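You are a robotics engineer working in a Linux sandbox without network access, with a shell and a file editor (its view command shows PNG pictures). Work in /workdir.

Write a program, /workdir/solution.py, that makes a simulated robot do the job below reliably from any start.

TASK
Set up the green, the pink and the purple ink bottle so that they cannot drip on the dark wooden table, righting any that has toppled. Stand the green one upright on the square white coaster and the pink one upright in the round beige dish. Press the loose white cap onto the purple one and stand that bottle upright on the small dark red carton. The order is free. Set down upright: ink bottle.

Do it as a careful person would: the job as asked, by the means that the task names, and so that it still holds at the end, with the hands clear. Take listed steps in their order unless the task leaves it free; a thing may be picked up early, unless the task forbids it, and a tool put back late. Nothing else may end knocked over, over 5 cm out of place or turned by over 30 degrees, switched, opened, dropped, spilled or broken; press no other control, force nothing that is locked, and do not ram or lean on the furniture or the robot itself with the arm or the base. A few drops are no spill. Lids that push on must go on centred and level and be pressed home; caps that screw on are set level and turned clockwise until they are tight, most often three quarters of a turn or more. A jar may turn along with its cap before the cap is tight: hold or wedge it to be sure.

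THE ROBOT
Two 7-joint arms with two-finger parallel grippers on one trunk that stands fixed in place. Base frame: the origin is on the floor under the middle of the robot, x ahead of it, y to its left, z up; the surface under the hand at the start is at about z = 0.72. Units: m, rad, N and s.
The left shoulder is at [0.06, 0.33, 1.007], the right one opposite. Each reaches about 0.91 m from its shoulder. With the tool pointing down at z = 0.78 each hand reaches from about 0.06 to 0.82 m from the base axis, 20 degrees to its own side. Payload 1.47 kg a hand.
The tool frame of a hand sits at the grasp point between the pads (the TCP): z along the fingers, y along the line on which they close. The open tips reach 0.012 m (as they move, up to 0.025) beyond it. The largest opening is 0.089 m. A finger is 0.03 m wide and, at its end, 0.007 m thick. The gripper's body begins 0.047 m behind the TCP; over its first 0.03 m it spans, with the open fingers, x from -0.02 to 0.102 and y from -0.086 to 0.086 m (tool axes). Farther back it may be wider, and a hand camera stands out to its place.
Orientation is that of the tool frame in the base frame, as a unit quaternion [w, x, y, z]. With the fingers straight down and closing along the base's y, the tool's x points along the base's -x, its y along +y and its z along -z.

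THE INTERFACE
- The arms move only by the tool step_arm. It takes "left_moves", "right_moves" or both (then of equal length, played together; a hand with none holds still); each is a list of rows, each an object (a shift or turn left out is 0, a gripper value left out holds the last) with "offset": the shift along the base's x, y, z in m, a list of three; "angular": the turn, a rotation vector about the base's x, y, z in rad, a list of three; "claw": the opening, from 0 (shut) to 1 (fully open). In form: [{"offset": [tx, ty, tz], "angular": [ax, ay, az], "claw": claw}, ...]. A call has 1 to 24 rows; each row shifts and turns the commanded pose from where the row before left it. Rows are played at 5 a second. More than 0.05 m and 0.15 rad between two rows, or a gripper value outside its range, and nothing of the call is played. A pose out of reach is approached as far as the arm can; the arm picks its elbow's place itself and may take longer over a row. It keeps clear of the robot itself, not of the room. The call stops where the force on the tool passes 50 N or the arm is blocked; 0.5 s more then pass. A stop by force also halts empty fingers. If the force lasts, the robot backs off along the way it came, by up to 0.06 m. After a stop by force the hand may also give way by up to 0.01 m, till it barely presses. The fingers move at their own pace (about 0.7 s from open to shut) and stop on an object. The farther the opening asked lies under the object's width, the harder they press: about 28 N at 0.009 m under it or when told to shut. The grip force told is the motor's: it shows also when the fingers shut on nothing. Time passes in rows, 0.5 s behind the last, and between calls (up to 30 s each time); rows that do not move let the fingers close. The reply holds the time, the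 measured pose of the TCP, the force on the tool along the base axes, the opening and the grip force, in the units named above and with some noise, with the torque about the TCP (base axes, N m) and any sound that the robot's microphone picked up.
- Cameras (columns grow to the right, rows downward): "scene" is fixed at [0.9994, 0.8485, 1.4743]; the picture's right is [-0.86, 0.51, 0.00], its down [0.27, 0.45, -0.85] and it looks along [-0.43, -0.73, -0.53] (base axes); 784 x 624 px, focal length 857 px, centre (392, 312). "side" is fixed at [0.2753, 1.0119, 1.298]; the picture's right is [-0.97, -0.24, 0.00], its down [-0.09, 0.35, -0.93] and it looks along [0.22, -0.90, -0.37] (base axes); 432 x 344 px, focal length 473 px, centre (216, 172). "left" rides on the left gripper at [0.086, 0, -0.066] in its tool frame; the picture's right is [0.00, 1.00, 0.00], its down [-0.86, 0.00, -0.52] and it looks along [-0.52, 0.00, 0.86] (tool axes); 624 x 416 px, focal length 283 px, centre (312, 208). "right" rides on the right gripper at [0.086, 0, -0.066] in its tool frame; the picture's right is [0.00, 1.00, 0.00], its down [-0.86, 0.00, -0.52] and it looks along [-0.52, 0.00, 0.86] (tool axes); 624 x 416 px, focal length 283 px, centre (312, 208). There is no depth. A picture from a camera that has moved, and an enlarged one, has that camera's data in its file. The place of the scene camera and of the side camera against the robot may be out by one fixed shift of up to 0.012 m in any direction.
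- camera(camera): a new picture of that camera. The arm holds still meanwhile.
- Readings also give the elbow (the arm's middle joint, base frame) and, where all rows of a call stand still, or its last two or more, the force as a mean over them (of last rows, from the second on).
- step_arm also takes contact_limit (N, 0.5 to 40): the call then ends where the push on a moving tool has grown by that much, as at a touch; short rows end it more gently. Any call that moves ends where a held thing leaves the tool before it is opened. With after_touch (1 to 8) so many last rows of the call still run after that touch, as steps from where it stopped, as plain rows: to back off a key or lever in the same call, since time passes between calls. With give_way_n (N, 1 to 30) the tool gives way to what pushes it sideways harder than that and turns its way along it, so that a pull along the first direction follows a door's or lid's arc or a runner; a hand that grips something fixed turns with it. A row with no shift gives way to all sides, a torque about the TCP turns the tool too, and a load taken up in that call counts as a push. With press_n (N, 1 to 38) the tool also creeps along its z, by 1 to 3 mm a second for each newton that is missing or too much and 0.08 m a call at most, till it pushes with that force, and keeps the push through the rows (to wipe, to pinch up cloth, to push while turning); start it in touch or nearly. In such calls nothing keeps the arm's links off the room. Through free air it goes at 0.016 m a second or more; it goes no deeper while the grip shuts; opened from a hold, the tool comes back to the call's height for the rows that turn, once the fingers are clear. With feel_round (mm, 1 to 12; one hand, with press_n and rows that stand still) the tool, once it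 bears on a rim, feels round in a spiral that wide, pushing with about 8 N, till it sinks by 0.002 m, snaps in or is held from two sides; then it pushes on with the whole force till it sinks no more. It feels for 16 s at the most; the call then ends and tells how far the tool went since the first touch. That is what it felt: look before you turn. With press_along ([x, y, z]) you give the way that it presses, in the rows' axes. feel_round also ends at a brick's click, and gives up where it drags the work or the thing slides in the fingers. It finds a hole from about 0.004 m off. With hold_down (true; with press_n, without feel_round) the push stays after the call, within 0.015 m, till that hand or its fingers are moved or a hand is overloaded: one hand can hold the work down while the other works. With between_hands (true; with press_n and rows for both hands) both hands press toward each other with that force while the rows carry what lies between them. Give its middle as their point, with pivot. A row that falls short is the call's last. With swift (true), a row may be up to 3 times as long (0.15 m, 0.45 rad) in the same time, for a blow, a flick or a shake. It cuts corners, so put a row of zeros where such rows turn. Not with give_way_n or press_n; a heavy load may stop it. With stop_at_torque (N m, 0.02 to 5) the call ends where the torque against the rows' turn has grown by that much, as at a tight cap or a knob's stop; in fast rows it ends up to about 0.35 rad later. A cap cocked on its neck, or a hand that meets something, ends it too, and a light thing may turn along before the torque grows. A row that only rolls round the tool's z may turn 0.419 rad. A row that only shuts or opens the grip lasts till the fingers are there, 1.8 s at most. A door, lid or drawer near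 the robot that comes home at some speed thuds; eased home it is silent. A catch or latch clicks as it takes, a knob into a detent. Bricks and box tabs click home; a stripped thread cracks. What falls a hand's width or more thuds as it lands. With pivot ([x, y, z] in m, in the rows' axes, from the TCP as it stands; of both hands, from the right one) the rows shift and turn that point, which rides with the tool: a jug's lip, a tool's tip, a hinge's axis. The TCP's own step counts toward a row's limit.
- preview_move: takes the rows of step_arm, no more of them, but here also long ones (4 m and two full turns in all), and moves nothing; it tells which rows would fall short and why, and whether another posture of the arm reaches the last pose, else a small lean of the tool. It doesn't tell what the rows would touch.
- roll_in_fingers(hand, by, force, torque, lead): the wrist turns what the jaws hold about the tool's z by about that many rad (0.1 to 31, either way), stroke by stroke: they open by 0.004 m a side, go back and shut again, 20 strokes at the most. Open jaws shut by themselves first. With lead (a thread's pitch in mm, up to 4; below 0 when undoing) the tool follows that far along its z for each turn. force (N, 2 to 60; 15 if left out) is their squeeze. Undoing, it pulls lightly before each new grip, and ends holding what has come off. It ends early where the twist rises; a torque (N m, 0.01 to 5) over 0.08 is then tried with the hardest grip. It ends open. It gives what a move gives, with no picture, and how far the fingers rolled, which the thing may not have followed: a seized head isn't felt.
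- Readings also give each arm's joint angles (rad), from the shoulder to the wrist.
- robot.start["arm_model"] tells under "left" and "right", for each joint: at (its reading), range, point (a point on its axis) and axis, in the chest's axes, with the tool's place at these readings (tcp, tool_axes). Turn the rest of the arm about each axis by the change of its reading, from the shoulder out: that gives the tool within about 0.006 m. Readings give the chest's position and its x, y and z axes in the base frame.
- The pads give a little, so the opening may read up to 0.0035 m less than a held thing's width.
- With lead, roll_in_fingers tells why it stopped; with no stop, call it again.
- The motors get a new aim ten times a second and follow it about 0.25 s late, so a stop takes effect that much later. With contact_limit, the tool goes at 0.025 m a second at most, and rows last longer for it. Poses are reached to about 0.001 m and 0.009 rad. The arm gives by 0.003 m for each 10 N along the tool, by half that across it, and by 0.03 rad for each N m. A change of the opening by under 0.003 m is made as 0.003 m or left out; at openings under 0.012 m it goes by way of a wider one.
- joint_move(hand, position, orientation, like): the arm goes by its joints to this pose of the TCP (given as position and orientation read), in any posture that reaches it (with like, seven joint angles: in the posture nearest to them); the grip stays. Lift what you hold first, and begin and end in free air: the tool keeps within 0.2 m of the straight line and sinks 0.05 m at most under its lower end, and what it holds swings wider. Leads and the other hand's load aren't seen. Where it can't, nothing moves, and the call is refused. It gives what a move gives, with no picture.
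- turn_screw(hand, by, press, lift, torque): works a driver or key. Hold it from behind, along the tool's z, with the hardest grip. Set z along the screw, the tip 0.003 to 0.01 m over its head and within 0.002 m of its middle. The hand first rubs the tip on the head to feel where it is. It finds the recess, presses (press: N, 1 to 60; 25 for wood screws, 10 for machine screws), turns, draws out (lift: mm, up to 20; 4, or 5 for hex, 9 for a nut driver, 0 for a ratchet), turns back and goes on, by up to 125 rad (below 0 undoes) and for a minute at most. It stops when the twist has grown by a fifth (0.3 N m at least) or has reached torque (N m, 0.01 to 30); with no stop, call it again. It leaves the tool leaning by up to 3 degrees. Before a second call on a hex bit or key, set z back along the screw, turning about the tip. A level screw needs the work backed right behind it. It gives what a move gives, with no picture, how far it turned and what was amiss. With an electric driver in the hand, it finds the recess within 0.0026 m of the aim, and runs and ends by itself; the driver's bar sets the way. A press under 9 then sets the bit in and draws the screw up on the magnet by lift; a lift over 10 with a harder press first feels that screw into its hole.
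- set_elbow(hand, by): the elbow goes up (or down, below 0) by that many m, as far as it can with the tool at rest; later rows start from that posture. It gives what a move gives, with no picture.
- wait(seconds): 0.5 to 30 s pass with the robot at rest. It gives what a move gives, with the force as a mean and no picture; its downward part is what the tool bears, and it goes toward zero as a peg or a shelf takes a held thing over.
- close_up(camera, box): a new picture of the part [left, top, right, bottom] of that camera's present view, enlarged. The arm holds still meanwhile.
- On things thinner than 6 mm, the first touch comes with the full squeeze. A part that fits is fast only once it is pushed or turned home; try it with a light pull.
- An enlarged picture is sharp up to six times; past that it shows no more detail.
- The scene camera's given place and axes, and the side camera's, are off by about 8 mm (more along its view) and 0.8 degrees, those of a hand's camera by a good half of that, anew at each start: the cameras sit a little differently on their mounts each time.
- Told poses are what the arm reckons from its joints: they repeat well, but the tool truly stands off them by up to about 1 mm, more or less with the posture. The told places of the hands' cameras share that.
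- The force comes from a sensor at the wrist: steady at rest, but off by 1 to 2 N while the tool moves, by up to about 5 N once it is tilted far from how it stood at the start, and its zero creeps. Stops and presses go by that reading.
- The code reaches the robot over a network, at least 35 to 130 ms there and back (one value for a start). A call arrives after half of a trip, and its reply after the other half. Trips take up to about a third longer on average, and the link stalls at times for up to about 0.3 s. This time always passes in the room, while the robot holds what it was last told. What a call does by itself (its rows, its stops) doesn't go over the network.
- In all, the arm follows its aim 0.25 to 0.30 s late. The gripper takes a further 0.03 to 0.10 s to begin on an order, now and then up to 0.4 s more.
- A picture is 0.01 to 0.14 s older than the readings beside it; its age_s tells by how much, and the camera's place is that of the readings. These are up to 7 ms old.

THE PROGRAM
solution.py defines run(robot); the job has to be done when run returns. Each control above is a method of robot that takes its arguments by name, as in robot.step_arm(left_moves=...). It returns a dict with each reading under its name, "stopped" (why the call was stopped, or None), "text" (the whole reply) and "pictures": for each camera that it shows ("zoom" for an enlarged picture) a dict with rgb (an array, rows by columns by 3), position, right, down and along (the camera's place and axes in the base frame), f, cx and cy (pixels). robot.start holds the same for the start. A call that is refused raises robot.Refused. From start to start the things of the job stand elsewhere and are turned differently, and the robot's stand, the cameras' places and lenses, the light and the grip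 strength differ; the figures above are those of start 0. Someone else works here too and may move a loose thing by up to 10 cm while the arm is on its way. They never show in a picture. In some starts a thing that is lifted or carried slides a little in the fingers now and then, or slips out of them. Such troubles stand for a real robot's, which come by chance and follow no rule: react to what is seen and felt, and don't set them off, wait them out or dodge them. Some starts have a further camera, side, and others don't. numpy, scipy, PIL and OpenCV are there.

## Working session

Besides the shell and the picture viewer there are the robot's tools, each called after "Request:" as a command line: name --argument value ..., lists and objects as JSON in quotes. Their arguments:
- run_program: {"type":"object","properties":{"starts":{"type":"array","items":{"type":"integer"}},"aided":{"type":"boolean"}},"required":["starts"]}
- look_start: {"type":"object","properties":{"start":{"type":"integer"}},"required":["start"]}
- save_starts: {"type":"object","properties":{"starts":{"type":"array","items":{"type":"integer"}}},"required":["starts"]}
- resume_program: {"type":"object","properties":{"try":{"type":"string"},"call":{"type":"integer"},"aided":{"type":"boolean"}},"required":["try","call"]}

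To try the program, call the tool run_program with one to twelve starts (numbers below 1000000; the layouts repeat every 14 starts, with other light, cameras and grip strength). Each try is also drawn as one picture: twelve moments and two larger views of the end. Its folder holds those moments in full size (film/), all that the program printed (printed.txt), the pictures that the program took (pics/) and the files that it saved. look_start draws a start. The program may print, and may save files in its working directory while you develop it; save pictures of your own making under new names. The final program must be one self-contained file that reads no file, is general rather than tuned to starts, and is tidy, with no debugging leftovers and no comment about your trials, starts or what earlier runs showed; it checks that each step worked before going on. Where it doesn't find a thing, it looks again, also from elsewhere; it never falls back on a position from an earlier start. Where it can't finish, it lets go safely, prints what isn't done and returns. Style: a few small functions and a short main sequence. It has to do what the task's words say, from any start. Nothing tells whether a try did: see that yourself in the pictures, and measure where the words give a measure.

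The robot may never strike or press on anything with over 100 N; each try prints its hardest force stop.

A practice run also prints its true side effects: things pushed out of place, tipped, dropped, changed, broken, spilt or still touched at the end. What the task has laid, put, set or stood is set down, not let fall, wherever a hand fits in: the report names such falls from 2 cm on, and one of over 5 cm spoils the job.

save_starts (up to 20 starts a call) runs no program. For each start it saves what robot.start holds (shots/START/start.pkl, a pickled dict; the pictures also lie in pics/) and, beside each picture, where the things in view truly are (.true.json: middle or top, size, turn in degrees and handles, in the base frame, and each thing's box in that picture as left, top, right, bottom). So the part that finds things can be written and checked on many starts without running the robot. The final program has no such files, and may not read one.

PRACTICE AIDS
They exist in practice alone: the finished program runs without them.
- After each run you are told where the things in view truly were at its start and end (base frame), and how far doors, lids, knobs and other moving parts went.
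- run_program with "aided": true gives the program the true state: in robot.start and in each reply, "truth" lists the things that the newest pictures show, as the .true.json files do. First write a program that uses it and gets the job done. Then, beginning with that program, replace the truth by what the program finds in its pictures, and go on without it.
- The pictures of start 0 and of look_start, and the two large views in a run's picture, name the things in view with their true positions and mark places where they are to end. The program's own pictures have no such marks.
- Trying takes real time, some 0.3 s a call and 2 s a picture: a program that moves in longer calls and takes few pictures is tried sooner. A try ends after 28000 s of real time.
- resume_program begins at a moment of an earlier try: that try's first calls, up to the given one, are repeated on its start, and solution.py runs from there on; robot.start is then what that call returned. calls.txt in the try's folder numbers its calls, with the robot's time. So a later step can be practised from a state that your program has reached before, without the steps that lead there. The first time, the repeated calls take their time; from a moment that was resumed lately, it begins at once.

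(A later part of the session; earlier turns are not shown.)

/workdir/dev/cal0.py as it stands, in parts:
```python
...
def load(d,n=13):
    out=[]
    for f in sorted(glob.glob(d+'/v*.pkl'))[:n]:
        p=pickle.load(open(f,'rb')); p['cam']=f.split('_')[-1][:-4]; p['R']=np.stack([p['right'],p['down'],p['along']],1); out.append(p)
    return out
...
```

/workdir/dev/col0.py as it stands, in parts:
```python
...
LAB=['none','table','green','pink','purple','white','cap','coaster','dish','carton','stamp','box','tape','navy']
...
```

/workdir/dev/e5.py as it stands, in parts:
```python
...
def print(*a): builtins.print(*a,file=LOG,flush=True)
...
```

```bash
cd /workdir; cat dev/cal0.py dev/col0.py dev/col1.py dev/mont.py; cat runs/006_start33/truth.json | head -c 5000
```

```text
import sys,glob,pickle,json,time,itertools; sys.path.insert(0,'/workdir/dev')
import numpy as np, cv2
from scipy.optimize import least_squares
from scipy.spatial.transform import Rotation as Rot
def load(d,n=13):
    out=[]
    for f in sorted(glob.glob(d+'/v*.pkl'))[:n]:
        p=pickle.load(open(f,'rb')); p['cam']=f.split('_')[-1][:-4]; p['R']=np.stack([p['right'],p['down'],p['along']],1); out.append(p)
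    return out
def feats(p,mode):
    g=cv2.cvtColor(p['rgb'],cv2.COLOR_RGB2GRAY)
    if mode=='ortho':
        res=.001; O=np.array([.35,-.45,.735]); K=np.array([[p['f'],0,p['cx']],[0,p['f'],p['cy']],[0,0,1]])
        H=K@p['R'].T@np.column_stack([[0,res,0],[res,0,0],O-p['position']])
        g=cv2.warpPerspective(g,H,(900,750),flags=cv2.WARP_INVERSE_MAP|cv2.INTER_CUBIC)
    k,d=cv2.SIFT_create(contrastThreshold=.012,enable_precise_upscale=True).detectAndCompute(g,None)
    uv=np.array([q.pt for q in k])
    if mode=='ortho': uv=cv2.perspectiveTransform(uv[None],H)[0]
    r=np.c_[(uv-[p['cx'],p['cy']]+OFF)/p['f'],np.ones(len(uv))]
    return r/np.linalg.norm(r,axis=1,keepdims=True),d
def gaps(pa,ra,pb,rb):
    n=np.cross(ra,rb); s=np.linalg.norm(n,axis=1); n=n/s[:,None]; d=pb-pa
    ta=np.einsum('ij,ij->i',np.cross(d,rb),n)/s; tb=np.einsum('ij,ij->i',np.cross(d,ra),n)/s
    return np.einsum('ij,ij->i',d,n),(pa+ta[:,None]*ra+pb+tb[:,None]*rb)/2,ta+tb
CAMS=['left','right','scene']
def calibrate(V,mode):
    F=[feats(p,mode) for p in V]; I=[];J=[];A=[];Bv=[]
    for i,j in itertools.combinations(range(len(V)),2):
        m=[a for a,b in cv2.BFMatcher().knnMatch(F[i][1],F[j][1],k=2) if a.distance<.8*b.distance]
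        for a in m: I.append(i);J.append(j);A.append(F[i][0][a.queryIdx]);Bv.append(F[j][0][a.trainIdx])
    I,J,A,Bv=map(np.array,(I,J,A,Bv)); c=np.array([CAMS.index(p['cam']) for p in V]); R0=np.array([p['R'] for p in V]); P0=np.array([p['position'] for p in V])
    def ev(x,k):
        x=x.reshape(-1,6); R=R0@Rot.from_rotvec(x[c,3:]).as_matrix(); P=P0+np.einsum('nij,nj->ni',R0,x[c,:3])
        return gaps(P[I[k]],np.einsum('nij,nj->ni',R[I[k]],A[k]),P[J[k]],np.einsum('nij,nj->ni',R[J[k]],Bv[k]))
    x=np.zeros(18); al=np.arange(len(I)); sig=np.array(([.004]*3+[.008]*3)*2+[.012]*3+[.015]*3)
    for gate in (.03,.005,.002):
        g,X,t=ev(x,al); k=al[(abs(g)<gate)&(X[:,2]>.68)&(X[:,2]<.9)]
        x=least_squares(lambda x:np.r_[ev(x,k)[0]/(gate/4),x/sig],x,loss='soft_l1',x_scale=sig).x
    g,X,t=ev(x,k); z=X[:,2]; h,e=np.histogram(z,np.arange(.7,.745,.002)); m=e[h.argmax()]+.001
    print(mode,'n',len(k),[int(((c[I[k]]==q)|(c[J[k]]==q)).sum()) for q in range(3)],'med gap %.2f'%(np.median(abs(g))*1e3),'table %.4f'%np.median(z[abs(z-m)<.003]))
    print('   ',np.round(x.reshape(-1,6)*[1e3,1e3,1e3,57.3,57.3,57.3],2).tolist())
    return x.reshape(-1,6)
if __name__=='__main__':
  for d in sys.argv[1:]:
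    V=load(d)
    for OFF in (0,.5):
      for mode in ('raw','ortho'):
        t=time.time(); print(OFF,end=' '); calibrate(V,mode)
import sys; sys.path.insert(0,'/workdir/dev')
import cal0; from cal0 import *
cal0.OFF=.5
import os,io,contextlib
def views(d):
    c=d+'/cal.pkl'
    if os.path.exists(c): return pickle.load(open(c,'rb'))
    V=load(d,13 if '005' in d else 11); x=calibrate(V,'ortho')
    for p in V:
        k=x[CAMS.index(p['cam'])]; p['P']=p['position']+p['R']@k[:3]; p['R']=p['R']@Rot.from_rotvec(k[3:]).as_matrix()
    pickle.dump(V,open(c,'wb')); return V
def proj(p,X):
    d=(X-p['P'])@p['R']; return d[...,:2]/d[...,2:]*p['f']+[p['cx']-.5,p['cy']-.5]
def true(d):
    T=json.load(open(d+'/truth.json')); o={}; Z=np.array([0,0,1.])
    caps=[np.array(t['centre']) for t in T if t['name']=='ink refill cap']
    for t in T:
        c=np.array(t['centre']); n=t['name']
        if n=='ink refill':
            if t['size'][0]>.03: o['green']=(c-.04*Z,Z)
            elif t['tilt']>10:
                y=np.radians(t['yaw']); a=np.array([-np.sin(y),np.cos(y),0]); a*=np.sign(a[0]); tl=np.radians(t['tilt']); a=a*np.sin(tl)+Z*np.cos(tl); o['pink']=(c-.045*a,a)
            elif c[2]<.767: o['purple']=(c-.045*Z,Z)
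            else: o['navy']=(c-.045*Z,Z)
        elif n=='ink refill cap':
            if c[2]<.733: o['cap']=(c-.011*Z,Z)
        elif n in('coaster blank','gems carton','sorting dish','rubber stamp','storage box','packing tape'):
            o[{'coaster blank':'coaster','gems carton':'carton','sorting dish':'dish','rubber stamp':'stamp','storage box':'box','packing tape':'tape'}[n]]=(c-Z*t['size'][2]/2,np.radians(t['yaw']),t['size'])
    return o
RUNS=sorted(glob.glob('/workdir/runs/00[56]_start*/truth.json')); RUNS=[os.path.dirname(r) for r in RUNS]
def ring(p,a,h,r):
    u=np.cross(a,[.1,1,.3]);u/=np.linalg.norm(u);v=np.cross(a,u);t=np.linspace(0,2*np.pi,20,endpoint=False)[:,None]
    return p+h*a+r*(np.cos(t)*u+np.sin(t)*v)
def bottle(col,r,H,cap):
    S=[(0,r,.009,r,col),(.009,r,.23*H,r,'white'),(.23*H,r,.31*H,r,col),(.31*H,r,H-.0152,r,'white'),(H-.0152,r,H-.0072,r,col),(H-.0072,r,H,.0055,col)]
    return S+([(H,.0075,H+.0135,.0075,'white'),(H+.0135,.0075,H+.022,.0023,'white')] if cap else [])
SH={'green':bottle('green',.0155,.08,1),'pink':bottle('pink',.0135,.09,1),'purple':bottle('purple',.0135,.09,0),'cap':[(0,.0075,.0135,.0075,'cap'),(.0135,.0075,.022,.0023,'cap')],'navy':bottle('navy',.0135,.09,1)}
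LAB=['none','table','green','pink','purple','white','cap','coaster','dish','carton','stamp','box','tape','navy']
def labels(p,T):
    parts=[];Z=np.array([0,0,1.])
    for n,t in T.items():
        if n in SH:
            for h0,r0,h1,r1,c in SH[n]: parts.append((np.r_[ring(*t,h0,r0),ring(*t,h1,r1)],c,0))
        elif n=='dish': parts.append((np.r_[ring(t[0],Z,0,.034),ring(t[0],Z,.036,.047)],n,0))
        elif n=='tape': parts.append((np.r_[ring(t[0],Z,0,.056),ring(t[0],Z,.048,.056)],n,0))
        else:
            c=np.array([[i,j,k] for i in(-.5,.5) for j in(-.5,.5) for k in(0,1)])*t[2]
            if n=='box': c[::2,:2]*=.8
            parts.append((t[0]+Rot.from_euler('z',t[1]).apply(c),n,{'coaster':1,'stamp':.03}.get(n,0)))
    L=np.zeros(p['rgb'].shape[:2],np.uint8)
    o=T['green'][0]*[1,1,0]+[0,0,.72]
    tb=o+np.array([[-.195,-.35,0],[-.195,.22,0],[.05,.22,0],[.05,.035,0],[.19,.035,0],[.19,-.24,0],[.13,-.24,0],[.13,-.35,0]])
    def fill(X,c,hull=True):
        if (((X-p['P'])@p['R'])[:,2]<.02).any(): return
        uv=np.round(proj(p,X)*16).astype(np.int32); cv2.fillPoly(L,[cv2.convexHull(uv) if hull else uv],c,8,4)
    fill(tb,1,False)
    for X,c,b in sorted(parts,key=lambda q:-np.linalg.norm(q[0].mean(0)-p['P'])-q[2]): fill(X,LAB.index(c))
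    if p['cam']!='scene':
        L[255:]=0
    return L
if __name__=='__main__':
    from mont import mont
    for d in RUNS: views(d)
    V=views(RUNS[8]); T=true(RUNS[8]); ims=[]
    for p in V[2:11]:
        L=labels(p,T); im=p['rgb'][:,:,::-1].copy(); e=(L!=np.roll(L,1,0))|(L!=np.roll(L,1,1)); im[e]=(0,255,255); ims.append(im[-416:,:624])
    mont(ims,'/workdir/dev/m0.png',3,.85)
import sys; sys.path.insert(0,'/workdir/dev')
from col0 import *
def white(rgb):
    px=rgb[::3,::3].reshape(-1,3).astype(np.float32)+1; lum=px.min(1)
    ok=(px.max(1)<250)&(px.max(1)/lum<1.35); px=px[ok]; lum=lum[ok]; px=px[lum>np.percentile(lum,75)]
    return np.median(px,0)
if __name__=='__main__':
  D=[]
  for d in RUNS:
    V=views(d);T=true(d); o=d[-7:]
    for i,p in enumerate(V[2:]):
        L=labels(p,T); k=np.ones((3,3),np.uint8); ok=(cv2.erode(L,k)==cv2.dilate(L,k))
        rgb=cv2.GaussianBlur(p['rgb'],(0,0),.7); w=white(rgb); tb=np.median(rgb[L==1],0)+1; lab=np.median(rgb[(L==5)&ok],0)+1 if ((L==5)&ok).any() else w*np.nan
        if i in(0,2,5,7,len(V)-3): o+=' | '+p['cam'][:2]+' w%3d %3d %3d'%(w[1],100*np.log(w[0]/w[1]),100*np.log(w[2]/w[1]))+' t%3d %3d %3d'%(tb[1],100*np.log(tb[0]/tb[1]),100*np.log(tb[2]/tb[1]))
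        for c in range(1,len(LAB)):
            px=rgb[(L==c)&ok]
            if len(px): px=px[np.random.choice(len(px),min(len(px),300),replace=False)]; D.append((d,i,p['cam'],c,px,w,tb))
    print(o)
  pickle.dump(D,open('/workdir/dev/coldata.pkl','wb'))
  from mont import mont
  cols=[(0,0,0),(30,60,140),(0,200,0),(255,0,255),(255,120,160),(255,255,255),(200,200,120),(255,255,0),(120,180,255),(0,0,255),(0,220,220),(110,110,110),(150,255,200),(255,0,0)]
  ims=[np.zeros((600,780,3),np.uint8) for _ in range(2)]
  idx=np.random.permutation(len(D))
  for rep in range(3):
   for j in idx:
    d,i,cam,c,px,w,tb=D[j]; q=np.log((px[rep*20:rep*20+20]+8.)/(w+8)); a=q[:,0]-q[:,1]; b=q[:,2]-q[:,1]; l=q.mean(1)
    for im,(u,v) in zip(ims,((a*400+250,300-b*400),(a*400+250,80-l*220))):
        k=(u>0)&(u<780)&(v>0)&(v<600); im[v[k].astype(int),u[k].astype(int)]=cols[c]
  for im in ims:
    for t in np.arange(-.6,1.3,.2): cv2.putText(im,'%.1f'%t,(int(t*400+240),595),0,.4,(255,255,255))
  for t in np.arange(-.6,.8,.2): cv2.putText(ims[0],'%.1f'%t,(0,int(304-t*400)),0,.4,(255,255,255))
  for t in np.arange(-2.2,.3,.2): cv2.putText(ims[1],'%.1f'%t,(0,int(84-t*220)),0,.4,(255,255,255))
  for c in range(1,len(LAB)): cv2.putText(ims[0],LAB[c],(40,15*c),0,.45,cols[c])
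  mont([cv2.dilate(i,np.ones((2,2))) for i in ims],'/workdir/dev/m0.png',2)
import sys,cv2,numpy as np
def mont(files,out,cols,scale=1.0,labels=None):
    ims=[cv2.imread(f) if isinstance(f,str) else f for f in files]
    ims=[cv2.resize(i,None,fx=scale,fy=scale,interpolation=cv2.INTER_AREA if scale<1 else cv2.INTER_CUBIC) for i in ims]
    h=max(i.shape[0] for i in ims);w=max(i.shape[1] for i in ims)
    rows=(len(ims)+cols-1)//cols
    M=np.zeros((rows*h,cols*w,3),np.uint8)
    for k,i in enumerate(ims):
        i=i.copy()
        if labels: cv2.putText(i,str(labels[k]),(5,18),0,0.6,(0,255,255),2)
        M[k//cols*h:k//cols*h+i.shape[0],k%cols*w:k%cols*w+i.shape[1]]=i
    cv2.imwrite(out,M)
if __name__=='__main__':
    mont(sys.argv[4:],sys.argv[1],int(sys.argv[2]),float(sys.argv[3]))
[{"name": "ink refill", "centre": [0.67, 0.047, 0.79], "size": [0.031, 0.031, 0.08], "yaw": -180.0, "tilt": 0, "foot_top_z": [0.75, 0.83]}, {"name": "coaster blank", "centre": [0.708, -0.128, 0.722], "size": [0.095, 0.095, 0.004], "yaw": -179.0, "tilt": 0, "foot_top_z": [0.72, 0.724]}, {"name": "ink refill", "centre": [0.701, -0.017, 0.734], "size": [0.027, 0.027, 0.09], "yaw": -123.0, "tilt": 90, "foot_top_z": [0.715, 0.752]}, {"name": "sorting dish", "centre": [0.54, 0.09, 0.738], "size": [0.096, 0.094, 0.036], "yaw": 180.0, "tilt": 0, "foot_top_z": [0.72, 0.756]}, {"name": "ink refill", "centre": [0.572, -0.113, 0.765], "size": [0.027, 0.027, 0.09], "yaw": -176.0, "tilt": 0, "foot_top_z": [0.72, 0.81]}, {"name": "gems carton", "centre": [0.799, 0.027, 0.75], "size": [0.08, 0.07, 0.06], "yaw": -91.0, "tilt": 0, "foot_top_z": [0.72, 0.78]}, {"name": "packing tape", "centre": [0.545, 0.235, 0.744], "size": [0.112, 0.112, 0.048], "yaw": 180.0, "tilt": 0, "foot_top_z": [0.72, 0.768]}, {"name":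 "ink refill cap", "centre": [0.67, 0.047, 0.841], "size": [0.015, 0.015, 0.022], "yaw": -180.0, "tilt": 0, "foot_top_z": [0.83, 0.852]}, {"name": "ink refill cap", "centre": [0.675, -0.25, 0.825], "size": [0.015, 0.015, 0.022], "yaw": 180.0, "tilt": 0, "foot_top_z": [0.814, 0.836]}, {"name": "ink refill", "centre": [0.675, -0.25, 0.769], "size": [0.027, 0.027, 0.09], "yaw": 180.0, "tilt": 0, "foot_top_z": [0.724, 0.814]}, {"name": "storage box", "centre": [0.71, -0.25, 0.795], "size": [0.15, 0.12, 0.15], "yaw": 180.0, "tilt": 0, "foot_top_z": [0.72, 0.87]}, {"name": "ink refill cap", "centre": [0.58, -0.02, 0.731], "size": [0.015, 0.015, 0.022], "yaw": 180.0, "tilt": 0, "foot_top_z": [0.72, 0.742]}, {"name": "rubber stamp", "centre": [0.69, 0.04, 0.735], "size": [0.06, 0.036, 0.03], "yaw": 180.0, "tilt": 0, "foot_top_z": [0.72, 0.75]}, {"name": "ink refill cap", "centre": [0.748, -0.048, 0.734], "size": [0.015, 0.015, 0.022], "yaw": -123.0, "tilt": 90, "foot_top_z": [0.723, 0.744]}, {"name": "paper pad", "centre": [0.814, 0.169, 0.75], "size": [0.15, 0.15, 0.012], "yaw": 179.0, "tilt": 0, "foot_top_z": [0.744, 0.756]}, {"name": "paper pad", "centre": [0.81, 0.173, 0.738], "size": [0.15, 0.15, 0.012], "yaw": 178.0, "tilt": 0, "foot_top_z": [0.732, 0.744]}, {"name": "paper pad", "centre": [0.812, 0.173, 0.726], "size": [0.15, 0.15, 0.012], "yaw": -180.0, "tilt": 0, "foot_top_z": [0.72, 0.732]}, {"name": "ring binder", "centre": [0.699, 0.541, 0.869], "size": [0.29, 0.203, 0.098], "yaw": -133.0, "tilt": 0, "foot_top_z": [0.82, 0.918]}, {"name": "wire tray", "centre": [0.695, 0.535, 0.79], "size": [0.2, 0.22, 0.06], "yaw": 180.0, "tilt": 0, "foot_top_z": [0.76, 0.82]}, {"name": "paper pad", "centre": [0.695, 0.535, 0.773], "size": [0.16, 0.18, 0.018], "yaw": 180.0, "tilt":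 0, "foot_top_z": [0.764, 0.782]}, {"name": "file folder", "centre": [0.701, 0.541, 0.903], "size": [0.26, 0.19, 0.006], "yaw": -133.0, "tilt": 9, "foot_top_z": [0.879, 0.926]}, {"name": "file folder", "centre": [0.701, 0.54, 0.897], "size": [0.3, 0.21, 0.005], "yaw": -133.0, "tilt": 9, "foot_top_z": [0.871, 0.923]}, {"name": "lid", "centre": [0.835, -0.24, 0.814], "size": [0.044, 0.044, 0.015], "yaw": 180.0, "tilt": 0, "foot_top_z": [0.806, 0.821]}, {"name": "button jar", "centre": [0.835, -0.24, 0.769], "size": [0.052, 0.052, 0.098], "yaw": 180.0, "tilt": 0, "foot_top_z": [0.72, 0.818]}, {"name": "file folder", "centre": [0.715, 0.545, 0.908], "size": [0.27, 0.18, 0.008], "yaw": -133.0, "tilt": 9, "foot_top_z": [0.883, 0.933]}, {"name": "file folder", "centre": [0.725, 0.549, 0.913], "size": [0.28, 0.17, 0.005], "yaw": -133.0, "tilt": 9, "foot_top_z": [0.889, 0.937]}]
```

```bash
cd /workdir; cat dev/e5.py; python dev/mont.py dev/m0.png 3 0.8 $(ls runs/006_start39/pics/*.png | head -14 | tail -12); ls runs/006_start39/pics runs/006_start39
```

```text
import builtins,json
LOG=open('log.txt','w')
def print(*a): builtins.print(*a,file=LOG,flush=True)
VIEWS=[((.50,.07,1.03),5,33),((.72,.08,.99),10,22),((.66,.28,1.0),85,52),((.44,.27,1.03),35,50)]
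def frame(a,u,al,side=1):
    a=np.array(a,float);u=np.array(u,float);al=np.radians(al)
    z=-(np.cos(al)*a+np.sin(al)*u); x=side*(np.sin(al)*a-np.cos(al)*u); return np.stack([x,np.cross(z,x),z],1)
def run(robot):
    b=B(robot); seen={}
    def note():
        for t in b.last['truth']: seen[(t['name'],tuple(t['centre']))]=t
    note()
    for h,s in (('left',1),('right',-1)):
        b.keep(robot.start['pictures'][h],h)
    for h,s in (('left',1),('right',-1)):
        p,R=pose(b.last,h)
        if p[2]<1.04: b.move(h,[p[0],p[1],1.05])
        P,yaw,lean=VIEWS[-1]
        b.jmove(h,[P[0],s*P[1],1.05],tool(-s*yaw,lean),like=[.3,-.5,0,1.9,0,.6,0])
    for h,s in (('left',1),('right',-1)):
        for P,yaw,lean in VIEWS:
            b.move(h,[P[0],s*P[1],P[2]],tool(-s*yaw,lean),claw=.02/.089); b.pic(h); note()
    b.pic('scene'); note()
    json.dump(list(seen.values()),open('truth.json','w'))
    # handover in free air
    k=int(robot.start['left_position'][0]*1e4); s=1 if k%2 else -1; A,Bh=('left','right')[::s]; al=[95,110,125][k%3]
    a=np.array([0,-s*np.cos(.45),np.sin(.45)]); up=np.array([0,s*np.sin(.45),np.cos(.45)]); base=np.array([.53,s*.04,.90])
    RA=frame(a,up,al); RB=frame(a,[-1,0,0],35)
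    r=b.move(A,base+.03*a-.014*RA[:,2],RA,claw=.027/.089)
    g=base+.082*a-.008*RB[:,2]
    r=b.move(Bh,g-.08*RB[:,2],RB,claw=.05/.089); r=b.move(Bh,g,RB,step=.01)
    builtins.print(A,al,np.round((pose(r,Bh)[0]-g)*1e3),r['stopped'],r[Bh+'_ft_force'])
    b.pic('scene','_ho')
runs/006_start39:
cal.pkl
calls.txt
film
film.png
log.txt
pics
printed.txt
solution.py
truth.json
v001_left.pkl
v002_right.pkl
v003_left.pkl
v004_left.pkl
v005_left.pkl
v006_left.pkl
v007_right.pkl
v008_right.pkl
v009_right.pkl
v010_right.pkl
v011_scene.pkl
v012_scene_ho.pkl

runs/006_start39/pics:
000_left.json
000_left.png
000_right.json
000_right.png
000_scene.json
000_scene.png
000_side.json
000_side.png
006_left.json
006_left.png
008_left.json
008_left.png
011_left.json
011_left.png
013_left.json
013_left.png
015_right.json
015_right.png
018_right.json
018_right.png
020_right.json
020_right.png
023_right.json
023_right.png
024_scene.json
024_scene.png
029_scene.json
029_scene.png
```

View /workdir/dev/m0.png

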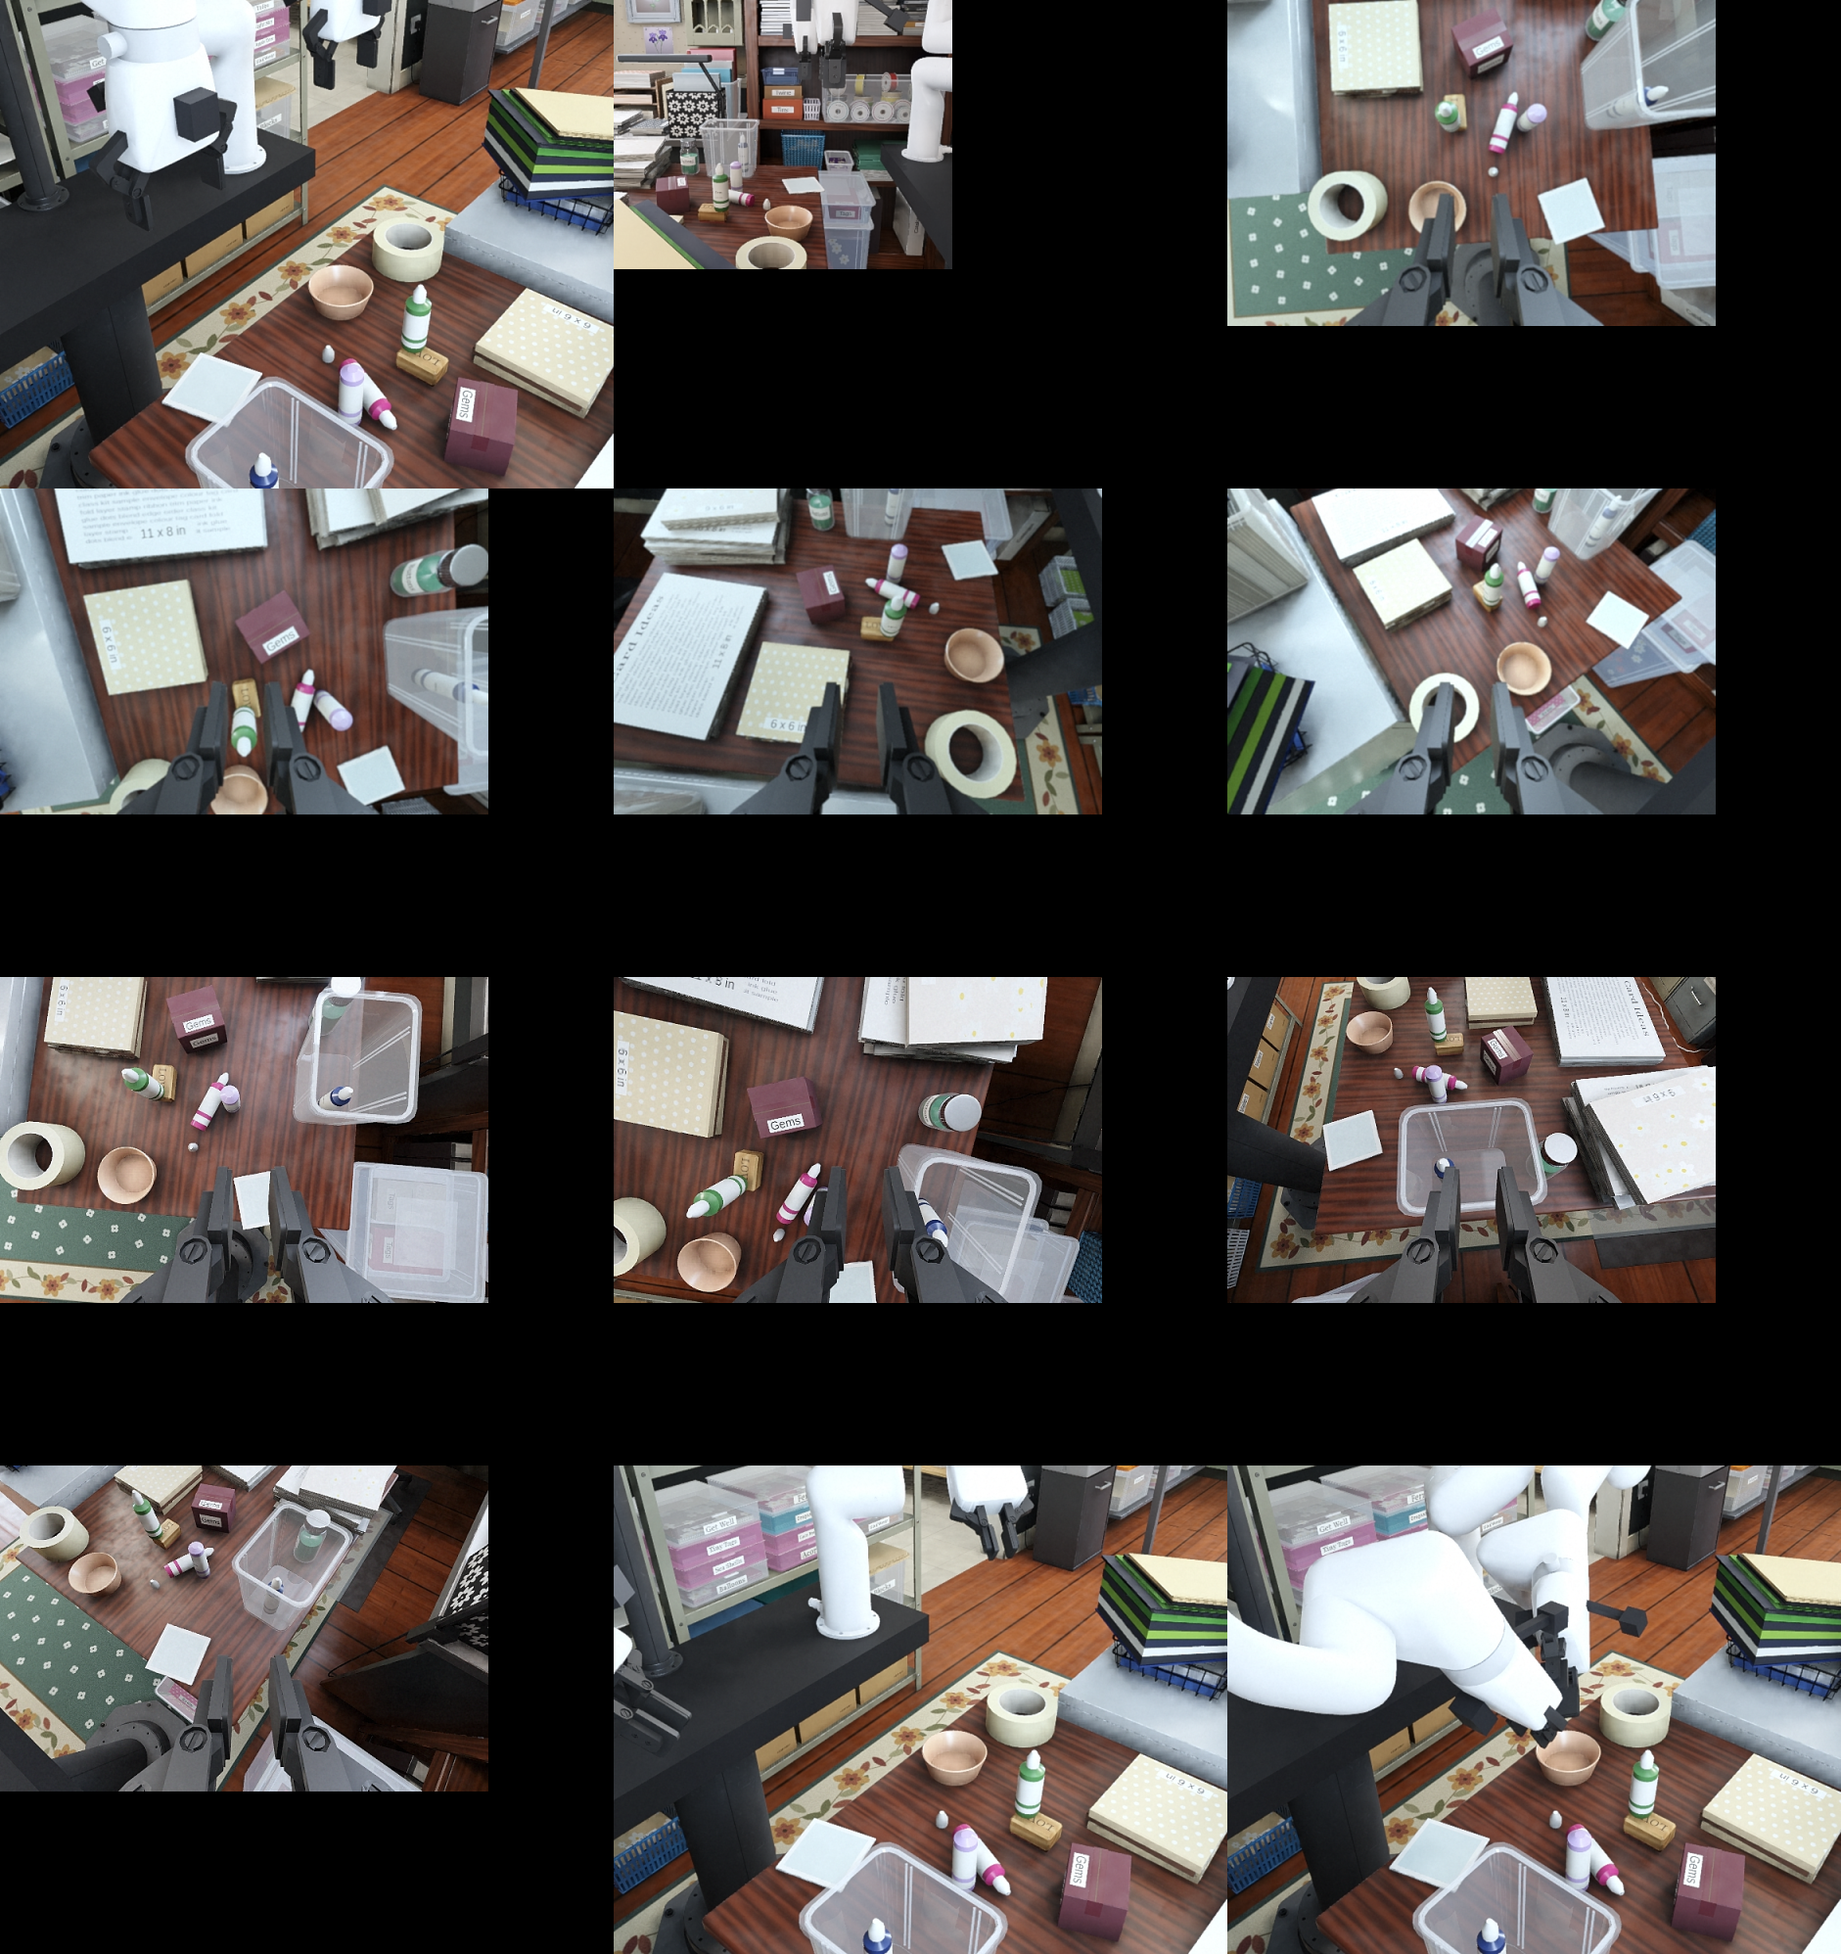

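```bash
cd /workdir/dev; cat > col2.py <<'E'
from col0 import *
D=pickle.load(open('coldata.pkl','rb'))
import collections
W=collections.defaultdict(dict)
for d,i,cam,c,px,w,tb in D: W[d,cam][i]=(w,tb)
for (d,cam),v in list(W.items())[:12]:
    print(d[-7:],cam,' | '.join('%3d %3d %3d t%3d %3d %3d'%(w[1],100*np.log(w[0]/w[1]),100*np.log(w[2]/w[1]),tb[1],100*np.log(tb[0]/tb[1]),100*np.log(tb[2]/tb[1])) for w,tb in v.values()))
for mode in (0,1):
  print('mode',mode)
  for c in range(1,len(LAB)):
    Q=[]
    for d,i,cam,cc,px,w,tb in D:
        if cc==c:
            if mode: w=np.median([a for a,b in W[d,cam].values()],0)
            Q.append(np.log((px+8.)/(w+8)))
    q=np.concatenate(Q); a=q[:,0]-q[:,1]; b=q[:,2]-q[:,1]; l=q.mean(1); h=np.degrees(np.arctan2(b,a)); ch=np.hypot(a,b); p=[3,10,50,90,97]
    print('%-8s'%LAB[c],'hue',np.percentile(h,p).round().astype(int),'chr',np.percentile(ch,p).round(2),'l',np.percentile(l,p).round(2))
E
python col2.py; ls ../runs/005_start30/*.pkl | xargs -n1 basename | tr '\n' ' '
```

```text
start28 left 217   1   1 t100  36  -8 | 229   2   0 t 58  46  -7 | 213   2   0 t 65  48 -13 | 229   5  -4 t 68  49 -12 | 205   1   2 t 97  35  -5
start28 right 174  -1   6 t 79  34  -3 | 195   0   4 t 31  45  -6 | 219   0   3 t 58  37  -5 | 217   0   2 t 67  39  -9 | 187   0   4 t103  27  -2
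start28 scene 211   2   0 t 66  48 -14
start29 left 202   3  -1 t 93  35  -8 | 213   3  -1 t 52  49 -12 | 228   3  -4 t 68  49 -17 | 212   4  -1 t 61  51 -17 | 204   2   0 t 97  33  -5
start29 right 194   3   0 t 86  37  -9 | 214   5  -1 t 46  44  -9 | 217   4  -1 t 60  43 -12 | 221   4  -2 t 62  44 -15 | 176   4   0 t 92  32  -9
start29 scene 209   4   0 t 57  51 -15
start30 left 205   1   2 t 94  33  -5 | 221   3   0 t 57  44  -9 | 221   1   1 t 63  48 -13 | 201   2   1 t 61  48 -14 | 201   0   2 t 90  34  -4
start30 right 203  -1   2 t 96  31  -6 | 226   0   0 t 54  32  -7 | 210   0  -1 t 79  32  -9 | 230   0   0 t 71  37 -11 | 193   2  -1 t114  24  -4
start30 scene 211   2   0 t 74  44 -12
start31 left 205   0   0 t105  28  -3 | 215  -3   3 t 65  35  -4 | 234  -1  -3 t 78  39 -12 | 224   0   0 t 70  42 -12 | 208  -2   3 t100  27  -3
start31 right 201   1   0 t108  30  -6 | 210   2   0 t 65  33  -8 | 200   3   0 t 97  31 -10 | 223   2  -1 t 81  35 -11 | 191   4  -3 t116  27  -5
start31 scene 216   4  -6 t 65  50 -18
mode 0
table    hue [-25 -21 -14   0  13] chr [0.12 0.18 0.34 0.52 0.6 ] l [-1.52 -1.31 -0.89 -0.46 -0.29]
green    hue [-150 -142 -133 -115  -84] chr [0.12 0.23 0.48 0.63 0.69] l [-1.45 -1.16 -0.65 -0.25 -0.09]
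pink     hue [-22   8  31  35  37] chr [0.06 0.28 0.81 1.18 1.3 ] l [-1.69 -1.32 -0.54 -0.18 -0.04]
purple   hue [23 44 63 75 80] chr [0.05 0.09 0.18 0.26 0.34] l [-0.79 -0.34 -0.03  0.13  0.18]
white    hue [-158 -111  -23  138  162] chr [0.01 0.01 0.03 0.09 0.21] l [-0.81 -0.43 -0.02  0.14  0.19]
cap      hue [-130  -72  -10  127  154] chr [0.01 0.01 0.04 0.08 0.12] l [-0.61 -0.44 -0.1   0.12  0.17]
coaster  hue [-174 -154  132  170  177] chr [0.01 0.02 0.04 0.08 0.09] l [-0.17 -0.08  0.09  0.18  0.24]
dish     hue [-49 -44 -38 -30 -24] chr [0.1  0.15 0.25 0.37 0.43] l [-0.8  -0.62 -0.27 -0.02  0.07]
carton   hue [-59   0  15  30 116] chr [0.01 0.04 0.37 0.49 0.55] l [-1.95 -1.69 -0.68 -0.03  0.12]
stamp    hue [-65 -62 -56 -30  13] chr [0.12 0.19 0.32 0.54 0.62] l [-1.53 -1.21 -0.42 -0.07  0.02]
box      hue [-71 -26  23 107 132] chr [0.01 0.02 0.05 0.1  0.13] l [-0.72 -0.61 -0.34 -0.06  0.07]
tape     hue [-118  -93  -74  -19   60] chr [0.02 0.03 0.09 0.24 0.32] l [-1.62 -1.11 -0.1   0.13  0.19]
navy     hue [-37  78 106 116 133] chr [0.01 0.03 0.14 0.54 0.65] l [-1.51 -1.26 -0.47  0.04  0.15]
mode 1
table    hue [-24 -21 -14   0  14] chr [0.12 0.18 0.34 0.52 0.6 ] l [-1.5  -1.29 -0.89 -0.49 -0.33]
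green    hue [-150 -142 -134 -115  -84] chr [0.12 0.22 0.48 0.63 0.69] l [-1.49 -1.16 -0.67 -0.27 -0.11]
pink     hue [-19  12  31  35  37] chr [0.06 0.28 0.81 1.18 1.3 ] l [-1.72 -1.34 -0.52 -0.19 -0.06]
purple   hue [33 50 64 74 79] chr [0.05 0.09 0.18 0.26 0.34] l [-0.81 -0.33 -0.05  0.1   0.14]
white    hue [-158 -115   -9  142  165] chr [0.   0.01 0.03 0.08 0.21] l [-0.81 -0.46 -0.02  0.13  0.16]
cap      hue [-130  -56   11  132  159] chr [0.01 0.01 0.03 0.08 0.11] l [-0.63 -0.45 -0.11  0.1   0.15]
coaster  hue [-174 -156  137  167  178] chr [0.01 0.02 0.04 0.07 0.08] l [-0.17 -0.05  0.07  0.16  0.18]
dish     hue [-48 -43 -37 -30 -26] chr [0.1  0.15 0.25 0.37 0.42] l [-0.82 -0.63 -0.29 -0.04  0.04]
carton   hue [-35   2  16  32 119] chr [0.01 0.04 0.37 0.49 0.55] l [-1.98 -1.72 -0.65 -0.02  0.11]
stamp    hue [-65 -62 -56 -29  16] chr [0.12 0.19 0.33 0.54 0.62] l [-1.54 -1.22 -0.41 -0.09 -0.01]
box      hue [-48 -14  28 108 131] chr [0.01 0.02 0.05 0.1  0.13] l [-0.71 -0.6  -0.34 -0.06  0.05]
tape     hue [-116  -93  -74  -18   47] chr [0.01 0.03 0.08 0.24 0.32] l [-1.64 -1.14 -0.11  0.1   0.15]
navy     hue [ 14  81 106 115 128] chr [0.02 0.03 0.15 0.54 0.65] l [-1.49 -1.27 -0.49 -0.    0.13]
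cal.pkl v001_left.pkl v002_right.pkl v003_left.pkl v004_left.pkl v005_left.pkl v006_left.pkl v007_left.pkl v008_right.pkl v009_right.pkl v010_right.pkl v011_right.pkl v012_right.pkl v013_scene.pkl v014_right_caphover.pkl v015_zoomright_caphover.pkl v016_right_capheld.pkl v017_zoomright_capheld.pkl v018_right_capset.pkl v019_zoomright_capset.pkl v020_right_end.pkl 
```

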